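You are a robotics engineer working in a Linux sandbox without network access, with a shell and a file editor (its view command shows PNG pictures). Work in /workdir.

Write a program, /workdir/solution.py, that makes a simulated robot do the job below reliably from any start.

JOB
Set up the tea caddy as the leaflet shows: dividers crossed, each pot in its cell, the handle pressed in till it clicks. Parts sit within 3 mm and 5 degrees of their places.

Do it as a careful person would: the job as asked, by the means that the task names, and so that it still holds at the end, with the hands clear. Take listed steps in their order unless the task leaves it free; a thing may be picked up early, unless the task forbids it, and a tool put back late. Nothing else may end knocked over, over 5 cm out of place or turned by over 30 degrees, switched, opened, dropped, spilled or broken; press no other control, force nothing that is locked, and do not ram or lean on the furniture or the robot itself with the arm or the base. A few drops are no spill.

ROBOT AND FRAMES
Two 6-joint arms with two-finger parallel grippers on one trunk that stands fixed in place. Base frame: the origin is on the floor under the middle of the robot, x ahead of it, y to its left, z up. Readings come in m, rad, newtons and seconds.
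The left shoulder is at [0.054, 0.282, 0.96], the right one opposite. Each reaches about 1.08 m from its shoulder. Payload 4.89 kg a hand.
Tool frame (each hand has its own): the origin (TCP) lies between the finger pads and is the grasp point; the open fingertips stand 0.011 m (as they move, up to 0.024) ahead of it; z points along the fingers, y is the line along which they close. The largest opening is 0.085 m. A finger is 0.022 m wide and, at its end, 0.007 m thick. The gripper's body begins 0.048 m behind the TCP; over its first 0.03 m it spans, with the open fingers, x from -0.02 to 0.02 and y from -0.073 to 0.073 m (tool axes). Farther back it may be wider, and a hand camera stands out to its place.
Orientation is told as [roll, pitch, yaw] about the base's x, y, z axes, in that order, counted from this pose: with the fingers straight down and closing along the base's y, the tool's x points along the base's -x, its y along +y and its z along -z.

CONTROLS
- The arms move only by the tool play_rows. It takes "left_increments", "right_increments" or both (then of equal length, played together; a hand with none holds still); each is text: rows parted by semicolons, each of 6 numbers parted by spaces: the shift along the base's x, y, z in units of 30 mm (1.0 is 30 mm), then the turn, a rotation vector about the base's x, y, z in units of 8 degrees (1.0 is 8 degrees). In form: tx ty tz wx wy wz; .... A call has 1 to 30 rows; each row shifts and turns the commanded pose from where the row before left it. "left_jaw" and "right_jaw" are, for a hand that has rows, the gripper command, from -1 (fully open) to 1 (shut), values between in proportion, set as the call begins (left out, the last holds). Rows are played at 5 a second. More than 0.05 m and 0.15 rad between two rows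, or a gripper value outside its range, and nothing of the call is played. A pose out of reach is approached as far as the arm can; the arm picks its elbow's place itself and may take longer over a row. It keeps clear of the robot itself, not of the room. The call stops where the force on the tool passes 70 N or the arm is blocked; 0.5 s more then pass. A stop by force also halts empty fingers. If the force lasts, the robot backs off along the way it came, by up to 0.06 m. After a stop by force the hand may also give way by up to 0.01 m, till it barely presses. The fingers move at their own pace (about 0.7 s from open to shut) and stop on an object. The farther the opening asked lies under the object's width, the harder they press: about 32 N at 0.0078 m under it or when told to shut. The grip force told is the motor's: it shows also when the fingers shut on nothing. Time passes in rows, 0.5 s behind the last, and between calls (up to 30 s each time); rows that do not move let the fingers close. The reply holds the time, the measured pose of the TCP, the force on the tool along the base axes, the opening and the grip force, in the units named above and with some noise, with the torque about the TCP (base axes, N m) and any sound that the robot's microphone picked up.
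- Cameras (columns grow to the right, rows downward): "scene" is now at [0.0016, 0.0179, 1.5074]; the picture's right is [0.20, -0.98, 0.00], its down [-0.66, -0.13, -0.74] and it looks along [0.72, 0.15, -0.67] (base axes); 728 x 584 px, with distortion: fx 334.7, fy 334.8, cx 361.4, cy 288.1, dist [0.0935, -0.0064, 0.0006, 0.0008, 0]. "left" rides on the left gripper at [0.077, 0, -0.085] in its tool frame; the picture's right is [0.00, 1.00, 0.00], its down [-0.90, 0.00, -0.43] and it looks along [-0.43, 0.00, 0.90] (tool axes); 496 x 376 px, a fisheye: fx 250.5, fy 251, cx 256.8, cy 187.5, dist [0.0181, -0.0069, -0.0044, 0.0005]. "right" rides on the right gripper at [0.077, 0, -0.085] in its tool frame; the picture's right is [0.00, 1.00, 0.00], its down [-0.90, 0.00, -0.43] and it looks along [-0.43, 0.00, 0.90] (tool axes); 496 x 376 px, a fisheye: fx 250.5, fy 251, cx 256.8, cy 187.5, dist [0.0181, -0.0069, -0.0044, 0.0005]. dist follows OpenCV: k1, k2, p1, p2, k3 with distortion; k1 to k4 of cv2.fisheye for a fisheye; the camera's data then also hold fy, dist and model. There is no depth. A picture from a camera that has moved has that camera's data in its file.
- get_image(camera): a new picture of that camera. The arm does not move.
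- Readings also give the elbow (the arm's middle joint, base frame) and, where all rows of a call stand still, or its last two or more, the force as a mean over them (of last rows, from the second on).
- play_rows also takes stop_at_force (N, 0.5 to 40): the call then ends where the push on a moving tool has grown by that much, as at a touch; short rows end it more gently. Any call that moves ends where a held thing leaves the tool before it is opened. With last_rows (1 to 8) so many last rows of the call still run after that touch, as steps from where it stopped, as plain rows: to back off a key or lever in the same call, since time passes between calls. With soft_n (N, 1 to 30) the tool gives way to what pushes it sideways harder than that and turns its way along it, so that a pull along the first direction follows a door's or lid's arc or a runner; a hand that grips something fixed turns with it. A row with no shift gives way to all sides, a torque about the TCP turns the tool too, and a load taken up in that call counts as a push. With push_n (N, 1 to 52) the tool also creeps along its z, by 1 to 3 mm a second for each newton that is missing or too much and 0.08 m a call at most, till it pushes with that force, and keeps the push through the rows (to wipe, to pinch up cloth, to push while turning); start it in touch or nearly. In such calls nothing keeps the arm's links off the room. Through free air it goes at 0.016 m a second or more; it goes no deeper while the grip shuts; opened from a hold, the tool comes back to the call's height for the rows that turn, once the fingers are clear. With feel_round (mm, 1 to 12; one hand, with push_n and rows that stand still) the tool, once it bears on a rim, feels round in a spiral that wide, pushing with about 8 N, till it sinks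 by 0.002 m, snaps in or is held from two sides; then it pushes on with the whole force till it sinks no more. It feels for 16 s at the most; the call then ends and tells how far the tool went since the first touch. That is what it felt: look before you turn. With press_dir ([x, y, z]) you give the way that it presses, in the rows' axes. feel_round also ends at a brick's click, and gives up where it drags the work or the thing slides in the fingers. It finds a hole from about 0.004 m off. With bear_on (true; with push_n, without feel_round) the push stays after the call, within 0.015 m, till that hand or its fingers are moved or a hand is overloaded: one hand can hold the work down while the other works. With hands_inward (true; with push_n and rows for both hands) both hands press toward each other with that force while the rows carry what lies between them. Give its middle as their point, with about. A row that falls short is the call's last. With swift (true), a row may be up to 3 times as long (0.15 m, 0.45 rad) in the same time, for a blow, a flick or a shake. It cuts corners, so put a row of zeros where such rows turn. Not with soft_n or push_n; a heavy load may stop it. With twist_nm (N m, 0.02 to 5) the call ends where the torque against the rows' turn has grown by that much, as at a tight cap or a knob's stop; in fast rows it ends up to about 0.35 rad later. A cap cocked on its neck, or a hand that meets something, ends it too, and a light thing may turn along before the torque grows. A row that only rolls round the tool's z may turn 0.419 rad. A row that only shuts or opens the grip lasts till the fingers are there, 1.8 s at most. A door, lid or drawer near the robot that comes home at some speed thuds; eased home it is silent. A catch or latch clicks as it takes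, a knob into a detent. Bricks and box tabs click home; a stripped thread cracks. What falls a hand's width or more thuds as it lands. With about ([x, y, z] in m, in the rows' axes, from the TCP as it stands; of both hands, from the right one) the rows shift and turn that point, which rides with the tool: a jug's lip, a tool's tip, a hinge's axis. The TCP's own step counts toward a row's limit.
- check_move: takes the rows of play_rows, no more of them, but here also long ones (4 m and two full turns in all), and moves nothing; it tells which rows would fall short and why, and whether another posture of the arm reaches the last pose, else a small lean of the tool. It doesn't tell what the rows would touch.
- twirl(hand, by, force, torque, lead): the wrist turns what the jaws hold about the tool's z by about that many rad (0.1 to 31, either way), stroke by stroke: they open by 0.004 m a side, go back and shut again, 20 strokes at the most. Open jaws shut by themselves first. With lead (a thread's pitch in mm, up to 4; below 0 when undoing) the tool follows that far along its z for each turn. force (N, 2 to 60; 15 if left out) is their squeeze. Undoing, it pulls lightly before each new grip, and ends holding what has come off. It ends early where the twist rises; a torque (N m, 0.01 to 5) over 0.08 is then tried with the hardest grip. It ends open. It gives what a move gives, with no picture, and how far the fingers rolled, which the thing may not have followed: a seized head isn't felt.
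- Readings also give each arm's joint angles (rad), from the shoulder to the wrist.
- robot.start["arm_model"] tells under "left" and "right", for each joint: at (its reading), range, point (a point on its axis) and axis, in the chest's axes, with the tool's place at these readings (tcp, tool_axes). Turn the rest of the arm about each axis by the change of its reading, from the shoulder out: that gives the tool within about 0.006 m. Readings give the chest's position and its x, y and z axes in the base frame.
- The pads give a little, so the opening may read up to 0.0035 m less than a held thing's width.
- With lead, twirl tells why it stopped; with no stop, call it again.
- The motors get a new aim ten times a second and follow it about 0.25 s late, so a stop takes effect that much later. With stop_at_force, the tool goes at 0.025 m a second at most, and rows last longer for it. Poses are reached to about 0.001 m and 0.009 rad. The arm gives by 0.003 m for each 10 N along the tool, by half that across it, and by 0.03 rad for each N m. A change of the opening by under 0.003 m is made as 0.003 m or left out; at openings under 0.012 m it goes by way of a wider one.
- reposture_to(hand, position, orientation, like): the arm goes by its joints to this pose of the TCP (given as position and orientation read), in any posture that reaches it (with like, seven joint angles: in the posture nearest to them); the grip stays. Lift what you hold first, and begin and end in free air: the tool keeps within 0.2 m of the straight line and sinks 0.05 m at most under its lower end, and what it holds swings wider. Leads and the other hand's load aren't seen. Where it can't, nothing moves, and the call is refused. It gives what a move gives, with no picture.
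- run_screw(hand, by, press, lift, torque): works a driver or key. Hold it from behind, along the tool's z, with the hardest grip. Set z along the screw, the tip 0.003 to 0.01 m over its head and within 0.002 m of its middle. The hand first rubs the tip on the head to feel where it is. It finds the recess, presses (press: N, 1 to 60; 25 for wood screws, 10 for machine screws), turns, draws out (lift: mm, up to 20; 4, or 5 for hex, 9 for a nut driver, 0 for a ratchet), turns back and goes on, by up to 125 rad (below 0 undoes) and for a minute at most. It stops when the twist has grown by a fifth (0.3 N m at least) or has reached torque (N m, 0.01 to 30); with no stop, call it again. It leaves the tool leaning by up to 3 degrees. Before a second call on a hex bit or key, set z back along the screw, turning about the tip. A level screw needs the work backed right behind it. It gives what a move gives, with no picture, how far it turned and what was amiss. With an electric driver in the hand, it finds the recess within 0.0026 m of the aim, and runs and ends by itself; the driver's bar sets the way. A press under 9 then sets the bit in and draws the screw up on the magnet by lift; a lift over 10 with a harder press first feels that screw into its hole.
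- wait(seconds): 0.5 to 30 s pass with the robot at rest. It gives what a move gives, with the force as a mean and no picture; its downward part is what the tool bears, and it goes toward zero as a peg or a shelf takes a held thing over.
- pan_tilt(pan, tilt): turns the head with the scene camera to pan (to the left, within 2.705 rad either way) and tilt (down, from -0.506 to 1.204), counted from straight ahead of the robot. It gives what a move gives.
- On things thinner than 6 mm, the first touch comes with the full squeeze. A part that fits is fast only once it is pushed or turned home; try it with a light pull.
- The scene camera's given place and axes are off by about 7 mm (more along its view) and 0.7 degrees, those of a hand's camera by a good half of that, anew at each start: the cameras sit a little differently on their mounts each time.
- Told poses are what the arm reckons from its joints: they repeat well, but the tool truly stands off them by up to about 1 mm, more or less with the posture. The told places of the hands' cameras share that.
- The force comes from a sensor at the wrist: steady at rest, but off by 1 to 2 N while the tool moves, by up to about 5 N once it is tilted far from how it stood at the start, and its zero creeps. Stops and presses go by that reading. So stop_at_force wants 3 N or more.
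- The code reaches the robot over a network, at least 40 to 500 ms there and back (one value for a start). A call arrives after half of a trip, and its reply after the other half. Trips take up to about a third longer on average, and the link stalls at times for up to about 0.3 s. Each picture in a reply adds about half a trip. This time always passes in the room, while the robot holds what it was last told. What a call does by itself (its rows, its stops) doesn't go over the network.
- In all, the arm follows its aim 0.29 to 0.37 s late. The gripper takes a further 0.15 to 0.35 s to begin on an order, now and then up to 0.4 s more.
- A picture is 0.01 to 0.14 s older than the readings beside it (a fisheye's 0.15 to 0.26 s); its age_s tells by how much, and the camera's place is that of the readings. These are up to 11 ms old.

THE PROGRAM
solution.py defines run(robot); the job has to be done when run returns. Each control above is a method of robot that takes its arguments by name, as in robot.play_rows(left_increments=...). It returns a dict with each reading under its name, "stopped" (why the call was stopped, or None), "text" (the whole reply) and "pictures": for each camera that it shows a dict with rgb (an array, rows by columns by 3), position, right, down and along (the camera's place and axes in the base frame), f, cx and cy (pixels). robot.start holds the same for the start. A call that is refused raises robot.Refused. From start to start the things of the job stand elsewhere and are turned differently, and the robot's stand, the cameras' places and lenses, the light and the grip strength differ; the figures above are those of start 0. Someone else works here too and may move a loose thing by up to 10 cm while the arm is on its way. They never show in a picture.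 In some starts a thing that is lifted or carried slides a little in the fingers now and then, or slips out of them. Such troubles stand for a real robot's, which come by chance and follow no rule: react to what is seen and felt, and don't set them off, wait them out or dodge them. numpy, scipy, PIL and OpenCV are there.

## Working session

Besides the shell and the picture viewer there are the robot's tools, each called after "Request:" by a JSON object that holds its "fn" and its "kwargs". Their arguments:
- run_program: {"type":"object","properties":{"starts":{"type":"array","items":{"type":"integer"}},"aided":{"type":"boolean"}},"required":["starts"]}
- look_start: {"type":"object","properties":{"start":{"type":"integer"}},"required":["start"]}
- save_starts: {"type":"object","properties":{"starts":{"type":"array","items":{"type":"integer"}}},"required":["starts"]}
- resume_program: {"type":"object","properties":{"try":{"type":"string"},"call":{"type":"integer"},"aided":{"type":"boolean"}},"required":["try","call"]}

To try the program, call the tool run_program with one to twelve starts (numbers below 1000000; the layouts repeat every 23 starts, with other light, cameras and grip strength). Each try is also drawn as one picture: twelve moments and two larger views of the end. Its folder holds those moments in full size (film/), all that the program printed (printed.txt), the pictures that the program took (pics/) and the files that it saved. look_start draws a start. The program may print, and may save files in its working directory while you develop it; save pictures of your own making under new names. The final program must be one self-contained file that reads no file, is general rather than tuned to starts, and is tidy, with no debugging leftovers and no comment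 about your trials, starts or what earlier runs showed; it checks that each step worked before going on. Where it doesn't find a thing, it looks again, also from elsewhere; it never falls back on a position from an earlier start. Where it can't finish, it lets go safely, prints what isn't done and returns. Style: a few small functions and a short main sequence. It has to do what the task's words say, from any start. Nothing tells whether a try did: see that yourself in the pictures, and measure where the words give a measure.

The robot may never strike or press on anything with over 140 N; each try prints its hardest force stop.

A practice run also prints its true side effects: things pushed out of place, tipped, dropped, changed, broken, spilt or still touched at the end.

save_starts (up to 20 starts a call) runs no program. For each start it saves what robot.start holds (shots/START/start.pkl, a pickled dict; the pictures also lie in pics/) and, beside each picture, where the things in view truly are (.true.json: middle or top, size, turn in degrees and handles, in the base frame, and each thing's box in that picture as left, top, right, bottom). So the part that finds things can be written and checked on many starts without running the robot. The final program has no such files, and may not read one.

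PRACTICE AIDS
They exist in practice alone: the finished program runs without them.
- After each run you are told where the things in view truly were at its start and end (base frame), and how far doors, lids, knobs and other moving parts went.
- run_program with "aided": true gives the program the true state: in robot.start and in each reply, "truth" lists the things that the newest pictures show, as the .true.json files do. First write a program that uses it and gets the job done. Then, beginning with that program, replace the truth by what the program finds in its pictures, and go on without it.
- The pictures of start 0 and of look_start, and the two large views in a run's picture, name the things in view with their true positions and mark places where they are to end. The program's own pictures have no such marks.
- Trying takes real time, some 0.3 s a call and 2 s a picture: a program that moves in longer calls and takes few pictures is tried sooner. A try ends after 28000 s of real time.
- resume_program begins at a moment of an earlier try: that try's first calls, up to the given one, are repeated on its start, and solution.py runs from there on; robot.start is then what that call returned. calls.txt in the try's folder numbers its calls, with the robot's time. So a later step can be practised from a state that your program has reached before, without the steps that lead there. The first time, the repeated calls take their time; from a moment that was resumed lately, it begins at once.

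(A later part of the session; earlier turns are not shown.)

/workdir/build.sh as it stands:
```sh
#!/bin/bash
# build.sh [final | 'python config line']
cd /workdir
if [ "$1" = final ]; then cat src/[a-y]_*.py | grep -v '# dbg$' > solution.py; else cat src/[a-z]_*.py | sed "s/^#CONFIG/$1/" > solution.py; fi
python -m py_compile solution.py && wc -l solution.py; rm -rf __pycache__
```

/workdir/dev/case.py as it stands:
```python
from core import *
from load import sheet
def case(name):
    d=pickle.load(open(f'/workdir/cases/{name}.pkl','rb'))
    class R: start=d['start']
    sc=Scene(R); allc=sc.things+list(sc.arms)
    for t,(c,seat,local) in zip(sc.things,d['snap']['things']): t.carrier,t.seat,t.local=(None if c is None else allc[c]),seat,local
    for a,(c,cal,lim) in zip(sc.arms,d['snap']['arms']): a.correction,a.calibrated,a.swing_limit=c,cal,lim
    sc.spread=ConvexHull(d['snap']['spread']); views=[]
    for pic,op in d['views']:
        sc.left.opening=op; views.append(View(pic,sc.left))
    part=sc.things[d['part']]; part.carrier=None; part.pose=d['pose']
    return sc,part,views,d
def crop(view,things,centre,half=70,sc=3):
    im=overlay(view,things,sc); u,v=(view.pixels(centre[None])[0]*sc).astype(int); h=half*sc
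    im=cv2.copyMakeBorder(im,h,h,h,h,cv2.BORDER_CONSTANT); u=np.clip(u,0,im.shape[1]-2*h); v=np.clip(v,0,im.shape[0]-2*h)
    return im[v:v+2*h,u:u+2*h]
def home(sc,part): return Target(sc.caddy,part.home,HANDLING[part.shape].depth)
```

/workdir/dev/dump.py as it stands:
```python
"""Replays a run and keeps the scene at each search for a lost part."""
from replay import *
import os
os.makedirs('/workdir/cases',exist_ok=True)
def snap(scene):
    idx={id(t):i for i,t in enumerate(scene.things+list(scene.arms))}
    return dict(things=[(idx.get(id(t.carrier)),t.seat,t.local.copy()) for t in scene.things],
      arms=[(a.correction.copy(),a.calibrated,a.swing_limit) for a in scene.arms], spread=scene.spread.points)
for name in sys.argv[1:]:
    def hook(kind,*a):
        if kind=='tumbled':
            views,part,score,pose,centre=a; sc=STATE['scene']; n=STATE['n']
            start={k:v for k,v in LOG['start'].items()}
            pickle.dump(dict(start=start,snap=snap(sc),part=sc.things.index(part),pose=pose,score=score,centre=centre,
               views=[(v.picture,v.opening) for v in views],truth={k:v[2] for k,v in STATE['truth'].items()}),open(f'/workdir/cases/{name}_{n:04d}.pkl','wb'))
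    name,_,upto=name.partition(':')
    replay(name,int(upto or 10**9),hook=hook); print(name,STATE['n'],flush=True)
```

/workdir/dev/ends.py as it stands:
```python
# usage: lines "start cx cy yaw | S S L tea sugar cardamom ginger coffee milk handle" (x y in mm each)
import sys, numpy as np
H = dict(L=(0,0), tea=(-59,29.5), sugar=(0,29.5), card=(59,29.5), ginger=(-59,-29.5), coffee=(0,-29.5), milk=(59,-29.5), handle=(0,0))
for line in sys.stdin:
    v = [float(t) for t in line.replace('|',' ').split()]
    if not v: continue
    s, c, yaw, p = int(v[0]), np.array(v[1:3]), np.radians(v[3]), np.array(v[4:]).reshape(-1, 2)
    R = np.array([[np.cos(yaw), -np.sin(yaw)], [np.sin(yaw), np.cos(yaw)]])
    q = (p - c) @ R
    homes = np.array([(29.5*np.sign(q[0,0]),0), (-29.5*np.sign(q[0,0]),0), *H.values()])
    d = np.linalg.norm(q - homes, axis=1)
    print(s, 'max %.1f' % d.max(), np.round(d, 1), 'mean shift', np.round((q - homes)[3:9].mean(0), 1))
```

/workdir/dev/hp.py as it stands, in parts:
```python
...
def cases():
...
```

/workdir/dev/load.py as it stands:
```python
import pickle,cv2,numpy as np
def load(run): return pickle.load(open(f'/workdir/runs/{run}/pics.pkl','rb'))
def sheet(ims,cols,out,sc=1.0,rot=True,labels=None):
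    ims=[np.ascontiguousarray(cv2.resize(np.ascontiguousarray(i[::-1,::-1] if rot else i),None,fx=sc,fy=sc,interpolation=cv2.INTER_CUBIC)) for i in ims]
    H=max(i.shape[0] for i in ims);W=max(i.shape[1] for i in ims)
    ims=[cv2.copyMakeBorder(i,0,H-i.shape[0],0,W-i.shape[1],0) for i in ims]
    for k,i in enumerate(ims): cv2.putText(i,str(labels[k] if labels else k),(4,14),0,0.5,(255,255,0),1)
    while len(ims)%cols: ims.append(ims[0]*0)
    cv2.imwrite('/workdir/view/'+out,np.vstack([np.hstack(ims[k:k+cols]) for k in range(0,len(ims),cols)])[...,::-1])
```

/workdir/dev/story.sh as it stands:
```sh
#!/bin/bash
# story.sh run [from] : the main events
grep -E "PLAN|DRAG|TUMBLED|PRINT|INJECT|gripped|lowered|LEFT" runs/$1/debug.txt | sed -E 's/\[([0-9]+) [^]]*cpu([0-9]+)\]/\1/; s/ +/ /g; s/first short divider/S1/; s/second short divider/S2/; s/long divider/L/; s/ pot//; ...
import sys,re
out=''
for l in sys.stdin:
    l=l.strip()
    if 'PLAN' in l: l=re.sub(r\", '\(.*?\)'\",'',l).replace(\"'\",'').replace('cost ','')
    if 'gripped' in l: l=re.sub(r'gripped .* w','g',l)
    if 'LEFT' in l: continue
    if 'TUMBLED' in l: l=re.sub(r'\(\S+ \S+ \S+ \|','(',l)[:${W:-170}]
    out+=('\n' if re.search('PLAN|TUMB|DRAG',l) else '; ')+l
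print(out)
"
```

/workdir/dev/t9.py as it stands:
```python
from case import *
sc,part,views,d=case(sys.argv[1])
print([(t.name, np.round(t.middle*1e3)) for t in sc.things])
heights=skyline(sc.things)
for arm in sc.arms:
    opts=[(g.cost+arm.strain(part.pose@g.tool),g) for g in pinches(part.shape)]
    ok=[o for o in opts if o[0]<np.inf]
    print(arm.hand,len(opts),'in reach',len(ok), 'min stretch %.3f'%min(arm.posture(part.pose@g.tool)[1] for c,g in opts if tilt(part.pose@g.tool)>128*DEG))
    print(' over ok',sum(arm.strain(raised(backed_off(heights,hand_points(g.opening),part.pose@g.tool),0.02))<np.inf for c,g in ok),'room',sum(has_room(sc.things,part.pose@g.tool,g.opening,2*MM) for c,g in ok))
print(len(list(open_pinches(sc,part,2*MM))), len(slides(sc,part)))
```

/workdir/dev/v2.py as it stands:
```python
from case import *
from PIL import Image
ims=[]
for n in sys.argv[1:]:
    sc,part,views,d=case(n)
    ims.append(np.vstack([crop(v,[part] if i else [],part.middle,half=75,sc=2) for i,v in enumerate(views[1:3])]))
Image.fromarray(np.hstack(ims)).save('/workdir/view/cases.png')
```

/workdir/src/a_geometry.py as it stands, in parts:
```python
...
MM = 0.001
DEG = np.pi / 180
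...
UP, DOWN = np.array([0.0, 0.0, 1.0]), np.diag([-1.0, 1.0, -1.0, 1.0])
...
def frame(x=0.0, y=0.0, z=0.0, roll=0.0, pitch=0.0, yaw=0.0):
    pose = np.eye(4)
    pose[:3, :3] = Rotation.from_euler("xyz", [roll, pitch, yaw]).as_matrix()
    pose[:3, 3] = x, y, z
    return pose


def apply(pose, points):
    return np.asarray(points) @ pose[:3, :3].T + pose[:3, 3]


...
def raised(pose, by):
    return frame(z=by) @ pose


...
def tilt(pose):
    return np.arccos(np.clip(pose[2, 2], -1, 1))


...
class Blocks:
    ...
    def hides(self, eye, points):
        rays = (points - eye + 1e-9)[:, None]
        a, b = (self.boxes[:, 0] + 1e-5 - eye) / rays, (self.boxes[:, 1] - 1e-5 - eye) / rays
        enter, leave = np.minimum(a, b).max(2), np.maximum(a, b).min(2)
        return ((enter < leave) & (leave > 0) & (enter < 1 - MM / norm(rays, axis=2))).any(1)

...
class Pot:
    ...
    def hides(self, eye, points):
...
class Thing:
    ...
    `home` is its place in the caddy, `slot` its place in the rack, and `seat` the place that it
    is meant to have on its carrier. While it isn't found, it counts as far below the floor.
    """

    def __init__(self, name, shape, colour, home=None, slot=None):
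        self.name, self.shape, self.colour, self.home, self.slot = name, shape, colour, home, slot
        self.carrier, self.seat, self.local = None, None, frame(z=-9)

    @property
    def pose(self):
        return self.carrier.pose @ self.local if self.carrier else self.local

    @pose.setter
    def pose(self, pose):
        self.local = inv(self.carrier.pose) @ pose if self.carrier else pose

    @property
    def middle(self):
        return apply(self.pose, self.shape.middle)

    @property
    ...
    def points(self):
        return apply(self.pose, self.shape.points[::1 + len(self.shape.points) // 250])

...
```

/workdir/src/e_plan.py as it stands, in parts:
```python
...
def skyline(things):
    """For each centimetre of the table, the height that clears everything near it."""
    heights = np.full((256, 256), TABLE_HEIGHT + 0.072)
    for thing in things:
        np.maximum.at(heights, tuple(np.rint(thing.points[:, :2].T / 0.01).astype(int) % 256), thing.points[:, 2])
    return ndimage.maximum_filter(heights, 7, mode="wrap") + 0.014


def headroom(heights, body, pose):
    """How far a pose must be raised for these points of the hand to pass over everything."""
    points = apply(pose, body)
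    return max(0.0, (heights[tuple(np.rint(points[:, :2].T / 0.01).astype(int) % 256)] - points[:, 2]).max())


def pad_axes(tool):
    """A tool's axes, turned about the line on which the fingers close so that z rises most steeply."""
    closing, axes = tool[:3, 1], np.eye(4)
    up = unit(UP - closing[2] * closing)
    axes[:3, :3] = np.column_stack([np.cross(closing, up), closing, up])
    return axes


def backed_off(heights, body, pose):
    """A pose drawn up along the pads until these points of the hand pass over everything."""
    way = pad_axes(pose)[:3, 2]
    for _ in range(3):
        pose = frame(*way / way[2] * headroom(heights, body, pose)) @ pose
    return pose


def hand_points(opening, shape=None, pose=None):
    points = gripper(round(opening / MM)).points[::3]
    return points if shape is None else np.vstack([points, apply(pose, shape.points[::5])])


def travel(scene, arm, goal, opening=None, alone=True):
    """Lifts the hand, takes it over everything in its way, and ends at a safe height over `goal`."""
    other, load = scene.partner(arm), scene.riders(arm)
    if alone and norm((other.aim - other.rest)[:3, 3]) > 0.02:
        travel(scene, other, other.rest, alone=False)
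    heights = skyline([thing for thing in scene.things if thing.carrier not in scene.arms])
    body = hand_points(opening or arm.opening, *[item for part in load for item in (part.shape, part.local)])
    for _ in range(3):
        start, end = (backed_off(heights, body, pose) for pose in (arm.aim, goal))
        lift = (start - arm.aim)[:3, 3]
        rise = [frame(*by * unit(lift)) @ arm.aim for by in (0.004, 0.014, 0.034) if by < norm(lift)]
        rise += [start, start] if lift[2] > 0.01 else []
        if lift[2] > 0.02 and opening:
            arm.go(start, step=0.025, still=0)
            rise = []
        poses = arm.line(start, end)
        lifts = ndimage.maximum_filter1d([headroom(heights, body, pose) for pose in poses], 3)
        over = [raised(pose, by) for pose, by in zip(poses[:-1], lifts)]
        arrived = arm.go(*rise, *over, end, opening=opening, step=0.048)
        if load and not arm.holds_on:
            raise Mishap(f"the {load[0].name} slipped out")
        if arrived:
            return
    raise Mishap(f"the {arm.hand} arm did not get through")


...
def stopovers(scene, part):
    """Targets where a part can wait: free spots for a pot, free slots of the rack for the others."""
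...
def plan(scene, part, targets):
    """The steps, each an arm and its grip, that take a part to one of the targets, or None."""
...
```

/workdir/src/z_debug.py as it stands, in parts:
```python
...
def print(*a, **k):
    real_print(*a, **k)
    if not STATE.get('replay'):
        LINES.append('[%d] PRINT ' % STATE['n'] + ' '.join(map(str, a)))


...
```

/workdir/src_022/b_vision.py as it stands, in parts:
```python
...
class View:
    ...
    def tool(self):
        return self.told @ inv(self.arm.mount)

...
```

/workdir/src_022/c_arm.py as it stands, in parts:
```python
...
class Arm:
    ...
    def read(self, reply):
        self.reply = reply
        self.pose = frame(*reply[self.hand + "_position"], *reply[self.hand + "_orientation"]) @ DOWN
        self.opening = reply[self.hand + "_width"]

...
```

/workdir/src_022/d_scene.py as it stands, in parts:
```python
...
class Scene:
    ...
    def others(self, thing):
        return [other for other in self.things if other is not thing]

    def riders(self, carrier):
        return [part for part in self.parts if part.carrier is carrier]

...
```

```bash
cd /workdir; python - <<'EOF'
p='src/e_plan.py'; s=open(p).read()
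old=s[s.index('def backed_off'):s.index('def hand_points')]
s=s.replace(old,'''def backed_off(heights, body, pose, things=()):
    """A pose drawn up until these points of the hand pass over everything.

    It goes along the pads, or straight up where less of `things` is in the way.
    """
    way = min(pad_axes(pose)[:3, 2], UP,
              key=lambda way: sum(thing.hides(100 * way, apply(pose, body) + 4 * MM * way).sum() for thing in things))
    for _ in range(3):
        pose = frame(*way / way[2] * headroom(heights, body, pose)) @ pose
    return pose


''')
s=s.replace('''    heights = skyline([thing for thing in scene.things if thing.carrier not in scene.arms])
    body = hand_points(opening or''','''    heights = skyline(scene.unheld)
    body = hand_points(opening or''')
s=s.replace('''        start, end = (backed_off(heights, body, pose) for pose in (arm.aim, goal))
''','''        start, end = backed_off(heights, body, arm.aim, scene.unheld if load else ()), backed_off(heights, body, goal)
''')
s=s.replace('''    heights = skyline([thing for thing in scene.things if thing.carrier not in scene.arms])
    pose = raised(pose, headroom(heights, np.vstack([shape.points[::5], apply(left, hand_points(0.04)),
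                                                     apply(right, hand_points(0.04))]), pose))
''','''    body = np.vstack([shape.points[::5], apply(left, hand_points(0.04)), apply(right, hand_points(0.04))])
    pose = raised(pose, headroom(skyline(scene.unheld), body, pose))
''')
s=s.replace("thing.hides(100 * way, apply","thing.hides(pose[:3, 3] + 100 * way, apply")
s=s.replace('''    way = min(pad_axes(pose)[:3, 2], UP,
              key=lambda way: sum(thing.hides(pose[:3, 3] + 100 * way, apply(pose, body) + 4 * MM * way).sum() for thing in things))
''','''    def blocked(way):
        return sum(thing.hides(pose[:3, 3] + 100 * way, apply(pose, body) + 4 * MM * way).sum() for thing in things)

    way = min(pad_axes(pose)[:3, 2], UP, key=blocked)
''')
open(p,'w').write(s)
p='src/d_scene.py'; s=open(p).read()
s=s.replace('''    def riders(self, carrier):''','''    @property
    def unheld(self):
        return [thing for thing in self.things if thing.carrier not in self.arms]

    def riders(self, carrier):''')
open(p,'w').write(s)
EOF
cd dev; cat > t10.py <<'EOF'
from case import *
import glob, os
for f in sorted(glob.glob('/workdir/cases/*.pkl'))[int(sys.argv[1])::2]:
    n=os.path.basename(f)[:-4]
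    if not n.startswith(('019','02')): continue
    try: sc,part,views,d=case(n)
    except Exception as e: continue
    t=home(sc,part); stops=stopovers(sc,part)
    steps=plan(sc,part,stops+[t] if tilt(part.pose)>15*DEG else [t]+stops)
    if not steps: continue
    arm,g=steps[0]; part.pose=part.pose@g.rock; tool=part.pose@g.tool
    way=pad_axes(tool)[:3,2]
    if way[2]>0.9995: continue
    body=hand_points(g.width,part.shape,inv(g.tool)); o=sc.others(part)
    b=[[(th.name,int(k)) for th in o if (k:=th.hides(tool[:3,3]+100*w,apply(tool,body)+4*MM*w).sum())] for w in (way,UP)]
    print(n,part.name,'slope %.0f'%np.degrees(np.arccos(way[2])),b,flush=True)
EOF
(timeout 500 python t10.py 0 & timeout 500 python t10.py 1; wait) 2>&1 | tail -50
```

```text
019_start10_0204 second short divider slope 6 [[], []]
019_start17_0029 first short divider slope 14 [[('caddy', 5)], []]
019_start17_0131 second short divider slope 6 [[], []]
023_start28_0061 first short divider slope 2 [[], []]
019_start19_0134 long divider slope 9 [[], []]
019_start3_0112 second short divider slope 6 [[], []]
019_start3_0181 long divider slope 2 [[], []]
023_start28_0101 first short divider slope 7 [[], []]
023_start30_0101 long divider slope 44 [[('handle', 146)], [('rack', 22)]]
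```

```bash
cd /workdir/dev; head -30 t1.py; echo ...; head -20 t2.py; cd ..; grep -h "match.*r0.50" runs/023*/debug.txt | awk '{print $5, $(NF-13>0?NF-13:1)}' | head -3;  grep -h "pot r0.50" runs/023*/debug.txt | sed 's/.*match \(.*\) r0.50 \([0-9.]*\).*/\2 \1/' | sort | head -8
```

```text
from core import *
from load import *
import json,time,sys
parts=leaflet()
LOADED=Blocks([apply(p.slot,b) for p in parts if p.slot is not None for b in p.shape.boxes],turns=(0.,))
core=LOADED.core
LOADED=Blocks(list(LOADED.boxes)+list(RACK.boxes[:1]),turns=(0.,),step=4*MM); LOADED.core=core
things=[Thing('tea caddy',CADDY,'oak'),Thing('caddy handle',LOADED,'walnut')]+[p for p in parts if p.shape is POT]
for s in map(int,sys.argv[1:]):
    d=pickle.load(open(f'../shots/{s}/start.pkl','rb')); tr={}
    for c in('scene','left','right'):
        for t in json.load(open(f'../shots/{s}/pics/000_{c}.true.json'))['things']: tr[t['name']]=t
    for c in('scene','left','right'):
        v=View(d['pictures'][c],None if c=='scene' else FakeArm(d,c,d['pictures'][c])); o=[]; t0=time.time()
        for t in things:
            sc,pose=search(v,t,np.array([*tr['tea caddy']['centre'][:2],.74])+[0.01,0.013,0],0.45)
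            e=-1 if pose is None else norm(apply(pose,[0,0.051 if t.shape is LOADED else 0,0])[:2]-tr[t.name]['centre'][:2])*1e3
            o.append('%s %.2f%s'%(t.colour[:3],sc,'/%-3d'%e if e<30 and e>=0 else ' XXX'))
        print('%2d %-5s'%(s,c),' '.join(o),'%.0fs'%(time.time()-t0),flush=True)
...
from core import *
from load import *
import json,time,sys
ims=[]
for s in map(int,sys.argv[1:]):
    d=pickle.load(open(f'../shots/{s}/start.pkl','rb'))
    for c in('left','right'):
        arm=FakeArm(d,c,d['pictures'][c]); v=View(d['pictures'][c],arm)
        sh=pads(arm.opening)
        fit([v],sh,v.tool,[1e-6]*6,None,reaches=(20,14,8,4,2,1.5),mount_slack=[4*MM]*3+[0.007]*3)
        C=arm.correction
        p,px,n,_=visible_outline(v,sh,v.tool,None); o,w=v.nearest_edges(px,n,1.5)
        print(s,c,np.round(C[:3,3]*1e3,2),np.round(Rotation.from_matrix(C[:3,:3]).as_rotvec()*1e3,1),'%.2f %.2f'%((w>0).mean(),np.sqrt((w*o*o).sum()/w.sum())))
        im=cv2.resize(np.clip(v.rgb*2,0,255).astype(np.uint8),None,fx=3,fy=3,interpolation=cv2.INTER_CUBIC)
        for q in px:
            x,y=np.round((q+0.5)*3-0.5).astype(int); im[y:y+2,x:x+2]=(0,255,255)
        ims.append(im[600:1050,300:1250])
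sheet(ims[:8],2,'a.png',0.8)
caddy r0.50
rack r0.50
cardamom 0.70
0.64 coffee pot
0.64 coffee pot
0.65 coffee pot
0.65 sugar pot
0.67 coffee pot
0.67 sugar pot
0.67 sugar pot
0.68 sugar pot
```

```bash
cd /workdir; ./build.sh; rm -rf src_024; cp -r src src_024
```

```text
1797 solution.py
```

Request:
{"fn": "run_program", "kwargs": {"starts": [31,32,33,34,35,36,37,38]}}

```text
start 31: the program ran to its end; ended at 449 s after 187 calls; force stops 0; side effects: none; picture: runs/024_start31/film.png
truly, at the start (base frame, m): tea caddy middle [0.82, 0.146, 0.766], turned 119.0 degrees; short divider middle [0.731, 0.356, 0.769], turned -6.0 degrees; short divider middle [0.727, 0.321, 0.769], turned -6.0 degrees; long divider middle [0.734, 0.391, 0.769], turned -6.0 degrees; tea pot middle [0.818, -0.1, 0.777], turned 163.0 degrees; sugar pot middle [0.623, 0.012, 0.777], turned 77.0 degrees; cardamom pot middle [0.645, -0.118, 0.777], turned -147.0 degrees; ginger pot middle [0.716, -0.033, 0.777], turned 61.0 degrees; coffee pot middle [0.927, -0.088, 0.777], turned 32.0 degrees; milk powder pot middle [0.635, 0.217, 0.777], turned 126.0 degrees; caddy handle middle [0.738, 0.431, 0.804], turned -6.0 degrees; chai carton middle [0.655, -0.205, 0.751], turned -86.0 degrees; cocoa carton middle [0.733, -0.201, 0.75], turned -95.0 degrees; divider rack middle [0.733, 0.38, 0.75], turned -96.0 degrees; green mailer left inner wall middle [0.732, -0.299, 0.741], turned to -0.0 degrees (shut 90.0, open 0.0); green mailer left front ear middle [0.653, -0.373, 0.741], turned to -0.0 degrees (shut 90.0, open 0.0)
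truly, at the end (base frame, m): tea caddy middle [0.82, 0.146, 0.766], turned 119.0 degrees; short divider middle [0.806, 0.171, 0.771], turned 29.0 degrees; short divider middle [0.835, 0.12, 0.771], turned 29.0 degrees; long divider middle [0.82, 0.145, 0.771], turned -61.0 degrees; tea pot middle [0.822, 0.079, 0.787], turned -177.0 degrees; sugar pot middle [0.795, 0.132, 0.787], turned 84.0 degrees; cardamom pot middle [0.766, 0.183, 0.787], turned -118.0 degrees; ginger pot middle [0.875, 0.108, 0.787], turned 79.0 degrees; coffee pot middle [0.845, 0.159, 0.787], turned 121.0 degrees; milk powder pot middle [0.818, 0.211, 0.787], turned 133.0 degrees; caddy handle middle [0.82, 0.146, 0.814], turned -61.0 degrees; green mailer left front ear middle [0.653, -0.373, 0.741], turned to -0.0 degrees (shut 90.0, open 0.0); chai carton middle [0.655, -0.205, 0.751], turned -86.0 degrees; green mailer front wall middle [0.652, -0.48, 0.741], turned to 0.0 degrees (shut 90.0, open 0.0); green mailer left wall top middle [0.732, -0.33, 0.741], turned to -0.0 degrees (shut 90.0, open 0.0); green mailer left outer wall middle [0.732, -0.363, 0.741], turned to -0.0 degrees (shut 90.0, open 0.0)
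truly, parts that move: green mailer left inner wall turns from 90 (shut) to 0 (open) degrees: -0 at the start, -0 to -0 on the way, -0 at the end; green mailer left front ear turns from 90 (shut) to 0 (open) degrees: -0 at the start, -0 to -0 on the way, -0 at the end; green mailer front wall turns from 90 (shut) to 0 (open) degrees: 0 at the start, 0 to 0 on the way, 0 at the end; green mailer left wall top turns from 90 (shut) to 0 (open) degrees: -0 at the start, -0 to -0 on the way, -0 at the end; green mailer left outer wall turns from 90 (shut) to 0 (open) degrees: -0 at the start, -0 to -0 on the way, -0 at the end

start 32: the program ran to its end; ended at 632 s after 263 calls; force stops 0; side effects: none; picture: runs/024_start32/film.png
truly, at the start (base frame, m): tea caddy middle [0.859, 0.16, 0.766], turned -90.0 degrees; short divider middle [0.914, 0.332, 0.769], turned -2.0 degrees; short divider middle [0.912, 0.297, 0.769], turned -2.0 degrees; long divider middle [0.915, 0.367, 0.769], turned -2.0 degrees; tea pot middle [1.003, 0.038, 0.777], turned -129.0 degrees; sugar pot middle [1.052, -0.097, 0.777], turned 117.0 degrees; cardamom pot middle [0.679, -0.123, 0.777], turned -177.0 degrees; ginger pot middle [0.696, 0.098, 0.777], turned -154.0 degrees; coffee pot middle [0.852, -0.033, 0.777], turned 157.0 degrees; milk powder pot middle [0.767, -0.045, 0.777], turned -163.0 degrees; caddy handle middle [0.916, 0.407, 0.804], turned -2.0 degrees; chai carton middle [0.705, -0.205, 0.751], turned -86.0 degrees; cocoa carton middle [0.783, -0.201, 0.75], turned -95.0 degrees; divider rack middle [0.914, 0.356, 0.75], turned -92.0 degrees; green mailer left inner wall middle [0.782, -0.299, 0.741], turned to -0.0 degrees (shut 90.0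, open 0.0)
truly, at the end (base frame, m): tea caddy middle [0.859, 0.16, 0.766], turned -90.0 degrees; short divider middle [0.859, 0.131, 0.771], turned 0.0 degrees; short divider middle [0.858, 0.19, 0.771], turned 0.0 degrees; long divider middle [0.859, 0.161, 0.771], turned -90.0 degrees; tea pot middle [0.888, 0.22, 0.787], turned -48.0 degrees; sugar pot middle [0.888, 0.161, 0.787], turned 142.0 degrees; cardamom pot middle [0.889, 0.102, 0.787], turned -161.0 degrees; ginger pot middle [0.829, 0.219, 0.787], turned 167.0 degrees; coffee pot middle [0.83, 0.16, 0.787], turned 160.0 degrees; milk powder pot middle [0.829, 0.101, 0.787], turned -158.0 degrees; caddy handle middle [0.859, 0.16, 0.814], turned -90.0 degrees; green mailer left front ear middle [0.703, -0.373, 0.741], turned to -0.0 degrees (shut 90.0, open 0.0)
truly, parts that move: green mailer left inner wall turns from 90 (shut) to 0 (open) degrees: -0 at the start, -0 to -0 on the way, -0 at the end; green mailer left front ear turns from 90 (shut) to 0 (open) degrees: -0 at the start, -0 to -0 on the way, -0 at the end; green mailer left wall top turns from 90 (shut) to 0 (open) degrees: -0 at the start, -0 to -0 on the way, -0 at the end; green mailer left lid wing turns from 90 (shut) to 0 (open) degrees: 0 at the start, 0 to 0 on the way, 0 at the end; green mailer left back ear turns from 90 (shut) to 0 (open) degrees: 0 at the start, 0 to 0 on the way, 0 at the end
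Trying again: the first short divider slipped out.
Trying again: the sugar pot slipped out.
Trying again: the ginger pot slipped out.

start 33: the program ran to its end; ended at 435 s after 174 calls; force stops 0; side effects: none; picture: runs/024_start33/film.png
truly, at the start (base frame, m): tea caddy middle [0.714, 0.093, 0.766], turned -1.0 degrees; short divider middle [0.788, 0.228, 0.769], turned -2.0 degrees; short divider middle [0.787, 0.193, 0.769], turned -2.0 degrees; long divider middle [0.79, 0.263, 0.769], turned -2.0 degrees; tea pot middle [0.815, -0.176, 0.777], turned -75.0 degrees; sugar pot middle [0.902, -0.005, 0.777], turned -43.0 degrees; cardamom pot middle [0.912, -0.135, 0.777], turned -123.0 degrees; ginger pot middle [0.597, -0.045, 0.777], turned 93.0 degrees; coffee pot middle [0.758, -0.092, 0.777], turned -180.0 degrees; milk powder pot middle [0.889, 0.118, 0.777], turned 87.0 degrees; caddy handle middle [0.791, 0.303, 0.804], turned -2.0 degrees; divider rack middle [0.789, 0.252, 0.75], turned -92.0 degrees; chai carton middle [0.655, -0.255, 0.751], turned -86.0 degrees; cocoa carton middle [0.733, -0.251, 0.75], turned -95.0 degrees; green mailer left front ear middle [0.653, -0.423, 0.741], turned to -0.0 degrees (shut 90.0, open 0.0); green mailer left inner wall middle [0.732, -0.349, 0.741], turned to -0.0 degrees (shut 90.0, open 0.0)
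truly, at the end (base frame, m): tea caddy middle [0.714, 0.095, 0.766], turned -1.0 degrees; short divider middle [0.744, 0.095, 0.771], turned -91.0 degrees; short divider middle [0.685, 0.096, 0.771], turned -91.0 degrees; long divider middle [0.714, 0.095, 0.771], turned -1.0 degrees; tea pot middle [0.657, 0.125, 0.787], turned -54.0 degrees; sugar pot middle [0.716, 0.124, 0.787], turned 10.0 degrees; cardamom pot middle [0.776, 0.123, 0.787], turned -81.0 degrees; ginger pot middle [0.655, 0.067, 0.787], turned 78.0 degrees; coffee pot middle [0.714, 0.064, 0.787], turned 159.0 degrees; milk powder pot middle [0.774, 0.063, 0.787], turned 70.0 degrees; caddy handle middle [0.714, 0.095, 0.814], turned -1.0 degrees; green mailer left front ear middle [0.653, -0.423, 0.741], turned to -0.0 degrees (shut 90.0, open 0.0); green mailer front wall middle [0.652, -0.53, 0.741], turned to 0.0 degrees (shut 90.0, open 0.0); chai carton middle [0.655, -0.255, 0.751], turned -86.0 degrees; green mailer left outer wall middle [0.732, -0.413, 0.741], turned to -0.0 degrees (shut 90.0, open 0.0); green mailer left wall top middle [0.732, -0.38, 0.741], turned to -0.0 degrees (shut 90.0, open 0.0)
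truly, parts that move: green mailer left front ear turns from 90 (shut) to 0 (open) degrees: -0 at the start, -0 to -0 on the way, -0 at the end; green mailer left inner wall turns from 90 (shut) to 0 (open) degrees: -0 at the start, -0 to -0 on the way, -0 at the end; green mailer front wall turns from 90 (shut) to 0 (open) degrees: 0 at the start, 0 to 0 on the way, 0 at the end; green mailer left outer wall turns from 90 (shut) to 0 (open) degrees: -0 at the start, -0 to -0 on the way, -0 at the end; green mailer left wall top turns from 90 (shut) to 0 (open) degrees: -0 at the start, -0 to -0 on the way, -0 at the end

start 34: the program ran to its end; ended at 459 s after 179 calls; force stops 0; side effects: none; picture: runs/024_start34/film.png
truly, at the start (base frame, m): tea caddy middle [0.774, 0.169, 0.766], turned -176.0 degrees; short divider middle [0.859, 0.347, 0.769], turned 20.0 degrees; short divider middle [0.871, 0.314, 0.769], turned 20.0 degrees; long divider middle [0.846, 0.38, 0.769], turned 20.0 degrees; tea pot middle [0.93, 0.044, 0.777], turned -79.0 degrees; sugar pot middle [0.618, -0.051, 0.777], turned -127.0 degrees; cardamom pot middle [0.735, -0.117, 0.777], turned 83.0 degrees; ginger pot middle [0.722, 0.007, 0.777], turned 21.0 degrees; coffee pot middle [0.815, 0.009, 0.777], turned 9.0 degrees; milk powder pot middle [0.617, 0.055, 0.777], turned 74.0 degrees; caddy handle middle [0.833, 0.417, 0.804], turned 20.0 degrees; chai carton middle [0.655, -0.205, 0.751], turned -86.0 degrees; cocoa carton middle [0.733, -0.201, 0.75], turned -95.0 degrees; green mailer left inner wall middle [0.732, -0.299, 0.741], turned to -0.0 degrees (shut 90.0, open 0.0); toffee carton middle [0.811, -0.205, 0.75], turned -87.0 degrees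; green mailer left front ear middle [0.653, -0.373, 0.741], turned to -0.0 degrees (shut 90.0, open 0.0)
truly, at the end (base frame, m): tea caddy middle [0.774, 0.171, 0.766], turned -177.0 degrees; short divider middle [0.745, 0.17, 0.771], turned -87.0 degrees; short divider middle [0.804, 0.173, 0.771], turned -87.0 degrees; long divider middle [0.774, 0.171, 0.771], turned 3.0 degrees; tea pot middle [0.834, 0.144, 0.787], turned -81.0 degrees; sugar pot middle [0.776, 0.141, 0.787], turned -103.0 degrees; cardamom pot middle [0.716, 0.138, 0.787], turned 95.0 degrees; ginger pot middle [0.832, 0.203, 0.787], turned 10.0 degrees; coffee pot middle [0.773, 0.2, 0.787], turned -15.0 degrees; milk powder pot middle [0.713, 0.197, 0.787], turned 48.0 degrees; caddy handle middle [0.774, 0.171, 0.814], turned 3.0 degrees; green mailer left front ear middle [0.653, -0.373, 0.741], turned to -0.0 degrees (shut 90.0, open 0.0); chai carton middle [0.655, -0.205, 0.751], turned -86.0 degrees; green mailer front wall middle [0.652, -0.48, 0.741], turned to 0.0 degrees (shut 90.0, open 0.0); green mailer left wall top middle [0.732, -0.33, 0.741], turned to -0.0 degrees (shut 90.0, open 0.0); green mailer left inner wall middle [0.732, -0.299, 0.741], turned to -0.0 degrees (shut 90.0, open 0.0)
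truly, parts that move: green mailer left inner wall turns from 90 (shut) to 0 (open) degrees: -0 at the start, -0 to -0 on the way, -0 at the end; green mailer left front ear turns from 90 (shut) to 0 (open) degrees: -0 at the start, -0 to -0 on the way, -0 at the end; green mailer front wall turns from 90 (shut) to 0 (open) degrees: 0 at the start, 0 to 0 on the way, 0 at the end; green mailer left wall top turns from 90 (shut) to 0 (open) degrees: -0 at the start, -0 to -0 on the way, -0 at the end

start 35: the program ran to its end; ended at 393 s after 178 calls; force stops 0; side effects: none; picture: runs/024_start35/film.png
truly, at the start (base frame, m): tea caddy middle [0.829, 0.086, 0.766], turned -96.0 degrees; short divider middle [0.858, 0.302, 0.769], turned -21.0 degrees; short divider middle [0.845, 0.269, 0.769], turned -21.0 degrees; long divider middle [0.87, 0.334, 0.769], turned -21.0 degrees; tea pot middle [0.829, -0.145, 0.777], turned -90.0 degrees; sugar pot middle [0.933, -0.094, 0.777], turned 53.0 degrees; cardamom pot middle [0.742, -0.168, 0.777], turned 176.0 degrees; ginger pot middle [0.679, 0.069, 0.777], turned 129.0 degrees; coffee pot middle [0.658, -0.131, 0.777], turned 106.0 degrees; milk powder pot middle [0.969, 0.042, 0.777], turned -177.0 degrees; caddy handle middle [0.885, 0.372, 0.804], turned -21.0 degrees; divider rack middle [0.866, 0.324, 0.75], turned -111.0 degrees; chai carton middle [0.705, -0.255, 0.751], turned -86.0 degrees; cocoa carton middle [0.783, -0.251, 0.75], turned -95.0 degrees; green mailer left front ear middle [0.703, -0.423, 0.741], turned to -0.0 degrees (shut 90.0, open 0.0); green mailer left inner wall middle [0.782, -0.349, 0.741], turned to -0.0 degrees (shut 90.0, open 0.0)
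truly, at the end (base frame, m): tea caddy middle [0.829, 0.086, 0.766], turned -96.0 degrees; short divider middle [0.825, 0.057, 0.771], turned -6.0 degrees; short divider middle [0.832, 0.116, 0.771], turned -6.0 degrees; long divider middle [0.829, 0.087, 0.771], turned -96.0 degrees; tea pot middle [0.863, 0.143, 0.787], turned -107.0 degrees; sugar pot middle [0.857, 0.084, 0.787], turned 48.0 degrees; cardamom pot middle [0.851, 0.025, 0.787], turned -177.0 degrees; ginger pot middle [0.806, 0.148, 0.787], turned 96.0 degrees; coffee pot middle [0.8, 0.089, 0.787], turned 91.0 degrees; milk powder pot middle [0.792, 0.031, 0.787], turned -177.0 degrees; caddy handle middle [0.829, 0.086, 0.814], turned -96.0 degrees; green mailer left front ear middle [0.703, -0.423, 0.741], turned to -0.0 degrees (shut 90.0, open 0.0)
truly, parts that move: green mailer left front ear turns from 90 (shut) to 0 (open) degrees: -0 at the start, -0 to -0 on the way, -0 at the end; green mailer left inner wall turns from 90 (shut) to 0 (open) degrees: -0 at the start, -0 to -0 on the way, -0 at the end; green mailer left wall top turns from 90 (shut) to 0 (open) degrees: -0 at the start, -0 to -0 on the way, -0 at the end

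start 36: the program ran to its end; ended at 597 s after 242 calls; force stops 0; side effects: none; picture: runs/024_start36/film.png
truly, at the start (base frame, m): tea caddy middle [0.523, 0.58, 0.766], turned -45.0 degrees; short divider middle [0.413, 0.72, 0.769], turned 41.0 degrees; short divider middle [0.436, 0.693, 0.769], turned 41.0 degrees; long divider middle [0.39, 0.746, 0.769], turned 41.0 degrees; tea pot middle [0.381, 0.525, 0.777], turned 79.0 degrees; sugar pot middle [0.765, 0.522, 0.777], turned 146.0 degrees; cardamom pot middle [0.713, 0.422, 0.777], turned 82.0 degrees; ginger pot middle [0.626, 0.36, 0.777], turned -37.0 degrees; coffee pot middle [0.473, 0.406, 0.777], turned -133.0 degrees; milk powder pot middle [0.627, 0.462, 0.777], turned -36.0 degrees; caddy handle middle [0.364, 0.776, 0.804], turned 41.0 degrees; divider rack middle [0.397, 0.738, 0.75], turned -49.0 degrees; chai carton middle [0.679, 0.247, 0.751], turned -41.0 degrees; green mailer left front ear middle [0.796, 0.128, 0.741], turned to -0.0 degrees (shut 90.0, open 0.0); cocoa carton middle [0.731, 0.305, 0.75], turned -50.0 degrees; green mailer left inner wall middle [0.8, 0.236, 0.741], turned to -0.0 degrees (shut 90.0, open 0.0)
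truly, at the end (base frame, m): tea caddy middle [0.523, 0.58, 0.766], turned -45.0 degrees; short divider middle [0.544, 0.559, 0.771], turned 45.0 degrees; short divider middle [0.502, 0.6, 0.771], turned 45.0 degrees; long divider middle [0.524, 0.579, 0.771], turned -45.0 degrees; tea pot middle [0.502, 0.642, 0.787], turned 34.0 degrees; sugar pot middle [0.545, 0.601, 0.787], turned 128.0 degrees; cardamom pot middle [0.586, 0.56, 0.787], turned 107.0 degrees; ginger pot middle [0.462, 0.601, 0.787], turned -42.0 degrees; coffee pot middle [0.502, 0.559, 0.787], turned -145.0 degrees; milk powder pot middle [0.544, 0.518, 0.787], turned -19.0 degrees; caddy handle middle [0.523, 0.58, 0.814], turned -45.0 degrees; divider rack middle [0.397, 0.738, 0.75], turned -49.0 degrees
truly, parts that move: green mailer left front ear turns from 90 (shut) to 0 (open) degrees: -0 at the start, -0 to -0 on the way, -0 at the end; green mailer left inner wall turns from 90 (shut) to 0 (open) degrees: -0 at the start, -0 to -0 on the way, -0 at the end
Trying again: the first short divider slipped out.
Trying again: the long divider slipped out.

start 37: the program ran to its end; ended at 347 s after 124 calls; force stops 0; side effects: none; picture: runs/024_start37/film.png
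truly, at the start (base frame, m): tea caddy middle [0.724, 0.129, 0.766], turned 137.0 degrees; short divider middle [0.776, 0.357, 0.769], turned 5.0 degrees; short divider middle [0.779, 0.322, 0.769], turned 5.0 degrees; long divider middle [0.772, 0.392, 0.769], turned 5.0 degrees; tea pot middle [0.801, -0.097, 0.777], turned -31.0 degrees; sugar pot middle [0.917, 0.224, 0.777], turned 100.0 degrees; cardamom pot middle [0.651, -0.078, 0.777], turned 43.0 degrees; ginger pot middle [0.998, -0.134, 0.777], turned -14.0 degrees; coffee pot middle [0.93, 0.116, 0.777], turned 77.0 degrees; milk powder pot middle [0.906, 0.009, 0.777], turned -120.0 degrees; caddy handle middle [0.768, 0.432, 0.804], turned 5.0 degrees; divider rack middle [0.773, 0.381, 0.75], turned -85.0 degrees; chai carton middle [0.655, -0.205, 0.751], turned -86.0 degrees; cocoa carton middle [0.733, -0.201, 0.75], turned -95.0 degrees; toffee carton middle [0.811, -0.205, 0.75], turned -87.0 degrees; green mailer left inner wall middle [0.732, -0.299, 0.741], turned to -0.0 degrees (shut 90.0, open 0.0)
truly, at the end (base frame, m): tea caddy middle [0.724, 0.129, 0.766], turned 137.0 degrees; short divider middle [0.78, 0.349, 0.763], turned 5.0 degrees; short divider middle [0.745, 0.108, 0.771], turned -134.0 degrees; long divider middle [0.772, 0.392, 0.769], turned 5.0 degrees; tea pot middle [0.801, -0.097, 0.777], turned -31.0 degrees; sugar pot middle [0.917, 0.224, 0.777], turned 100.0 degrees; cardamom pot middle [0.651, -0.078, 0.777], turned 43.0 degrees; ginger pot middle [0.998, -0.134, 0.777], turned -14.0 degrees; coffee pot middle [0.93, 0.116, 0.777], turned 77.0 degrees; milk powder pot middle [0.906, 0.009, 0.777], turned -120.0 degrees; caddy handle middle [0.769, 0.432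, 0.804], turned 5.0 degrees; green mailer left front ear middle [0.653, -0.373, 0.741], turned to -0.0 degrees (shut 90.0, open 0.0); chai carton middle [0.655, -0.205, 0.751], turned -86.0 degrees; green mailer front wall middle [0.652, -0.48, 0.741], turned to 0.0 degrees (shut 90.0, open 0.0)
truly, parts that move: green mailer left inner wall turns from 90 (shut) to 0 (open) degrees: -0 at the start, -0 to -0 on the way, -0 at the end; green mailer left front ear turns from 90 (shut) to 0 (open) degrees: -0 at the start, -0 to -0 on the way, -0 at the end; green mailer front wall turns from 90 (shut) to 0 (open) degrees: 0 at the start, 0 to 0 on the way, 0 at the end
Trying again: the first short divider slipped out.
Trying again: the second short divider slipped out.
Stopped, as no way was found to move the second short divider. Not in place: second short divider, long divider, cardamom pot, sugar pot, tea pot, milk powder pot, coffee pot, ginger pot, handle.

start 38: the program ran to its end; ended at 420 s after 175 calls; force stops 0; side effects: none; picture: runs/024_start38/film.png
truly, at the start (base frame, m): tea caddy middle [0.786, 0.085, 0.766], turned -5.0 degrees; short divider middle [0.765, 0.308, 0.769], turned -6.0 degrees; short divider middle [0.761, 0.273, 0.769], turned -6.0 degrees; long divider middle [0.769, 0.343, 0.769], turned -6.0 degrees; tea pot middle [0.8, -0.043, 0.777], turned 93.0 degrees; sugar pot middle [0.977, 0.073, 0.777], turned 55.0 degrees; cardamom pot middle [0.716, -0.159, 0.777], turned -52.0 degrees; ginger pot middle [0.704, -0.064, 0.777], turned -70.0 degrees; coffee pot middle [0.904, -0.056, 0.777], turned -55.0 degrees; milk powder pot middle [0.969, 0.202, 0.777], turned -32.0 degrees; caddy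 handle middle [0.774, 0.382, 0.804], turned -6.0 degrees; chai carton middle [0.705, -0.255, 0.751], turned -86.0 degrees; divider rack middle [0.768, 0.332, 0.75], turned -96.0 degrees; cocoa carton middle [0.783, -0.251, 0.75], turned -95.0 degrees; green mailer left inner wall middle [0.782, -0.349, 0.741], turned to -0.0 degrees (shut 90.0, open 0.0); toffee carton middle [0.861, -0.255, 0.75], turned -87.0 degrees
truly, at the end (base frame, m): tea caddy middle [0.786, 0.085, 0.766], turned -5.0 degrees; short divider middle [0.816, 0.082, 0.771], turned -95.0 degrees; short divider middle [0.757, 0.088, 0.771], turned -95.0 degrees; long divider middle [0.787, 0.085, 0.771], turned -5.0 degrees; tea pot middle [0.73, 0.119, 0.787], turned 97.0 degrees; sugar pot middle [0.789, 0.114, 0.787], turned 38.0 degrees; cardamom pot middle [0.848, 0.11, 0.787], turned -40.0 degrees; ginger pot middle [0.726, 0.059, 0.787], turned -87.0 degrees; coffee pot middle [0.784, 0.056, 0.787], turned 2.0 degrees; milk powder pot middle [0.843, 0.052, 0.787], turned -71.0 degrees; caddy handle middle [0.786, 0.085, 0.814], turned -5.0 degrees; green mailer left front ear middle [0.703, -0.423, 0.741], turned to -0.0 degrees (shut 90.0, open 0.0); chai carton middle [0.705, -0.255, 0.751], turned -86.0 degrees; green mailer front wall middle [0.702, -0.53, 0.741], turned to 0.0 degrees (shut 90.0, open 0.0); divider rack middle [0.768, 0.332, 0.75], turned -96.0 degrees
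truly, parts that move: green mailer left inner wall turns from 90 (shut) to 0 (open) degrees: -0 at the start, -0 to -0 on the way, -0 at the end; green mailer left front ear turns from 90 (shut) to 0 (open) degrees: -0 at the start, -0 to -0 on the way, -0 at the end; green mailer front wall turns from 90 (shut) to 0 (open) degrees: 0 at the start, 0 to 0 on the way, 0 at the end; green mailer left wall top turns from 90 (shut) to 0 (open) degrees: -0 at the start, -0 to -0 on the way, -0 at the end
```

```bash
cd /workdir; python dev/ends.py <<'EOF'
31 820 146 119 806 171 835 120 820 145 822 79 795 132 766 183 875 108 845 159 818 211 820 146
32 859 160 -90 859 131 858 190 859 161 888 220 888 161 889 102 829 219 830 160 829 101 859 160
33 714 95 -1 744 95 685 96 714 95 657 125 716 124 776 123 655 67 714 64 774 63 714 95
34 774 171 -177 745 170 804 173 774 171 834 144 776 141 716 138 832 203 773 200 713 197 774 171
35 829 86 -96 825 57 832 116 829 87 863 143 857 84 851 25 806 148 800 89 792 31 829 86
36 523 580 -45 544 559 502 600 524 579 502 642 545 601 586 560 462 601 502 559 544 518 523 580
38 786 85 -5 816 82 757 88 787 85 730 119 789 114 848 110 726 59 784 56 843 52 786 85
EOF
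for s in 32 36 37; do echo == $s; W=220 dev/story.sh 024_start$s; done; cd dev; python dump.py 024_start37 2>&1 | grep -v Warn; ls ../cases | grep 024_
```

```text
31 max 1.5 [0.9 0.7 1.  1.4 0.9 0.5 0.9 1.5 1.2 0. ] mean shift [-0.7  0.2]
32 max 1.1 [0.5 1.1 1.  1.1 1.1 1.1 0.5 0.5 0.5 0. ] mean shift [-0.5 -0.2]
33 max 2.5 [0.7 0.7 0.  1.6 1.6 2.5 0.7 1.6 2.1 0. ] mean shift [ 1.3 -0.6]
34 max 0.8 [0.7 0.7 0.  0.8 0.7 0.8 0.8 0.7 0.7 0. ] mean shift [0.  0.5]
35 max 2.1 [1.  0.7 1.  2.1 1.7 1.4 0.3 0.3 1.6 0. ] mean shift [-0.6 -0.9]
36 max 1.6 [0.2 0.9 1.4 0.6 1.1 1.  1.6 0.2 0.6 0. ] mean shift [0.2 0.5]
38 max 2.2 [0.7 0.6 1.  0.6 0.6 1.  2.2 0.7 1.7 0. ] mean shift [0.7 0.1]
== 32

13 PLAN S1 (left 0.26 w 5); 19 g 5.2; [20] PRINT the S1 slipped out.
32 TUMBLED S1 0.74 ( 0.12 -0.12 179.35) middle [912.9 297.9 769. ] truth []
32 PLAN S1 (left 0.26 w 5); 38 g 5.2; 47 low 0.1
50 PLAN S2 (left 0.53 w 5); 56 g 4.8; 64 low -0.2
67 PLAN handle (left 0.24 w 18); 72 g 18.1; 77 low -1.1
80 PLAN L (left 0.82 w 5); 86 g 4.8; 94 low 0.2
97 PLAN cardamom (left 0.35 w 37); 103 g 37.2; 107 low 5.1; 108 low 5.1
123 TUMBLED cardamom 0.75 ( -0.55 -0.05 -85.96) middle [888.6 102. 787.4] truth []
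123 PLAN sugar (right 1.85 w 37); 137 g 37.7; [138] PRINT the sugar slipped out.
151 TUMBLED sugar 0.71 ( -0.33 0.86 162.75) middle [1048.9 -133.2 776.6] truth []
151 PLAN sugar (right 1.63 w 37); 158 g 37.7; 164 low 0.3
167 PLAN tea (left 1.57 w 37); 173 g 37.9; 179 low 0.4
182 PLAN milk powder (left 0.00 w 37); 188 g 37.7; 194 low 0.7
197 PLAN coffee (left 0.48 w 37); 202 g 37.7; 207 low 0.8
210 PLAN ginger (left 0.07 w 37); 216 g 37.9; [217] PRINT the ginger slipped out.
229 TUMBLED ginger 0.75 ( -0.52 0.05 176.15) middle [696.4 99.9 777. ] truth []
229 PLAN ginger (left 0.08 w 37); 234 g 37.2; 240 low 0.7
243 PLAN handle (left 0.44 w 18); 249 g 18.1; 257 low -0.1
== 36

11 PLAN S1 (left 0.26 w 5); 17 g 4.9; [18] PRINT the S1 slipped out.
30 TUMBLED S1 0.77 ( 9.47 0.06 41.04) middle [436.8 691.2 768.8] truth []
30 PLAN S1 (left 0.49 w 5); 36 g 4.9; 45 low -4.0
48 PLAN S2 (left 0.54 w 5); 53 g 4.9; 60 low -0.2
63 PLAN handle (left 0.03 w 18); 68 g 17.7; 73 low -1.1
76 PLAN L (left 0.84 w 5); 82 g 4.9; [83] PRINT the L slipped out.
95 TUMBLED L 0.72 ( -28.68 0.00 41.04) middle [383.8 751.9 772.8] truth []
95 PLAN L (left 2.97 w 5); 101 g 4.9; 106 low -0.0
121 TUMBLED L 0.74 ( 0.94 0.23 40.75) middle [389. 746.7 768.4] truth []
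121 PLAN L (left 0.87 w 5); 127 g 4.9; 134 low -0.5
137 PLAN cardamom (left 0.00 w 37); 142 g 37.7; 148 low 1.0
151 PLAN sugar (left 0.06 w 37)
153 PLAN sugar (left 0.06 w 37); 159 g 37.7; 164 low 1.8
167 PLAN tea (left 0.08 w 37); 172 g 37.1; 177 low 0.9
180 PLAN milk powder (left 0.00 w 37); 185 g 38.0; 191 low 0.2
194 PLAN coffee (left 0.05 w 37); 200 g 37.1; 205 low 0.3
208 PLAN ginger (left 0.08 w 37); 213 g 38.0; 218 low 2.9; 219 low 2.9
222 PLAN handle (left 0.30 w 18); 228 g 18.0; 236 low 0.4
== 37

9 PLAN S1 (left 0.42 w 5); 15 g 4.8; [16] PRINT the S1 slipped out.
28 TUMBLED S1 0.69 ( 93.01 -25.52 37.69) middle [752.5 134.3 778.2] truth []
28 PLAN S1 (left 0.20 w 42) (right 0.14 w 5) (left 0.00 w 5); 33 g 42.1; 41 g 5.3; 51 g 5.3; 59 low -0.0
74 TUMBLED S1 0.73 ( 1.29 -0.30 -174.76) middle [781.5 322.7 768.6] truth []
74 PLAN S1 (left 0.49 w 5); 80 g 4.8; 88 low 4.0; 89 low 4.0
104 TUMBLED S1 0.71 ( 1.35 0.02 -133.59) middle [745.9 107.7 771.2] truth []
104 PLAN S2 (left 0.68 w 5); 109 g 4.8; [110] PRINT the S2 slipped out.
122 TUMBLED S2 0.71 ( 52.17 -0.59 -175.44) middle [780.7 349.6 762.5] truth []; [122] PRINT Stopped, as no way was found to move the S2. Not in place: second short divider, L, cardamom, sugar pot, tea pot, milk powder pot, coffee pot, ginger pot, handle.
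024_start37 124
024_start37_0028.pkl
024_start37_0074.pkl
024_start37_0104.pkl
024_start37_0122.pkl
```

```bash
cd /workdir/dev; python t9.py 024_start37_0122; python v2.py 024_start37_0122; cp ../view/cases.png ../view/a.png; python t6.py 024_start37_0122; python - <<'EOF'
from PIL import Image
a=Image.open('/workdir/view/a.png'); b=Image.open('/workdir/view/cases.png').crop((0,0,420,420)).resize((840,840))
im=Image.new('RGB',(a.width+840,840)); im.paste(a,(0,0)); im.paste(b,(a.width,0)); im.save('/workdir/view/a.png')
EOF
```

```text
[('caddy', array([725., 129., 766.])), ('rack', array([775., 381., 750.])), ('first short divider', array([746., 108., 771.])), ('second short divider', array([781., 350., 762.])), ('long divider', array([774., 392., 769.])), ('cardamom pot', array([651., -77., 777.])), ('sugar pot', array([918., 224., 777.])), ('tea pot', array([802., -97., 777.])), ('milk powder pot', array([907.,  10., 777.])), ('coffee pot', array([931., 116., 777.])), ('ginger pot', array([ 999., -134.,  777.])), ('handle', array([770., 432., 804.]))]
left 1136 in reach 36 min stretch 0.502
 over ok 32 room 0
right 1136 in reach 16 min stretch 0.752
 over ok 12 room 0
0 12
024_start37_0122 second short divider tilt 52 z 22 plaus 1.00 STUCK 2.9s
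```

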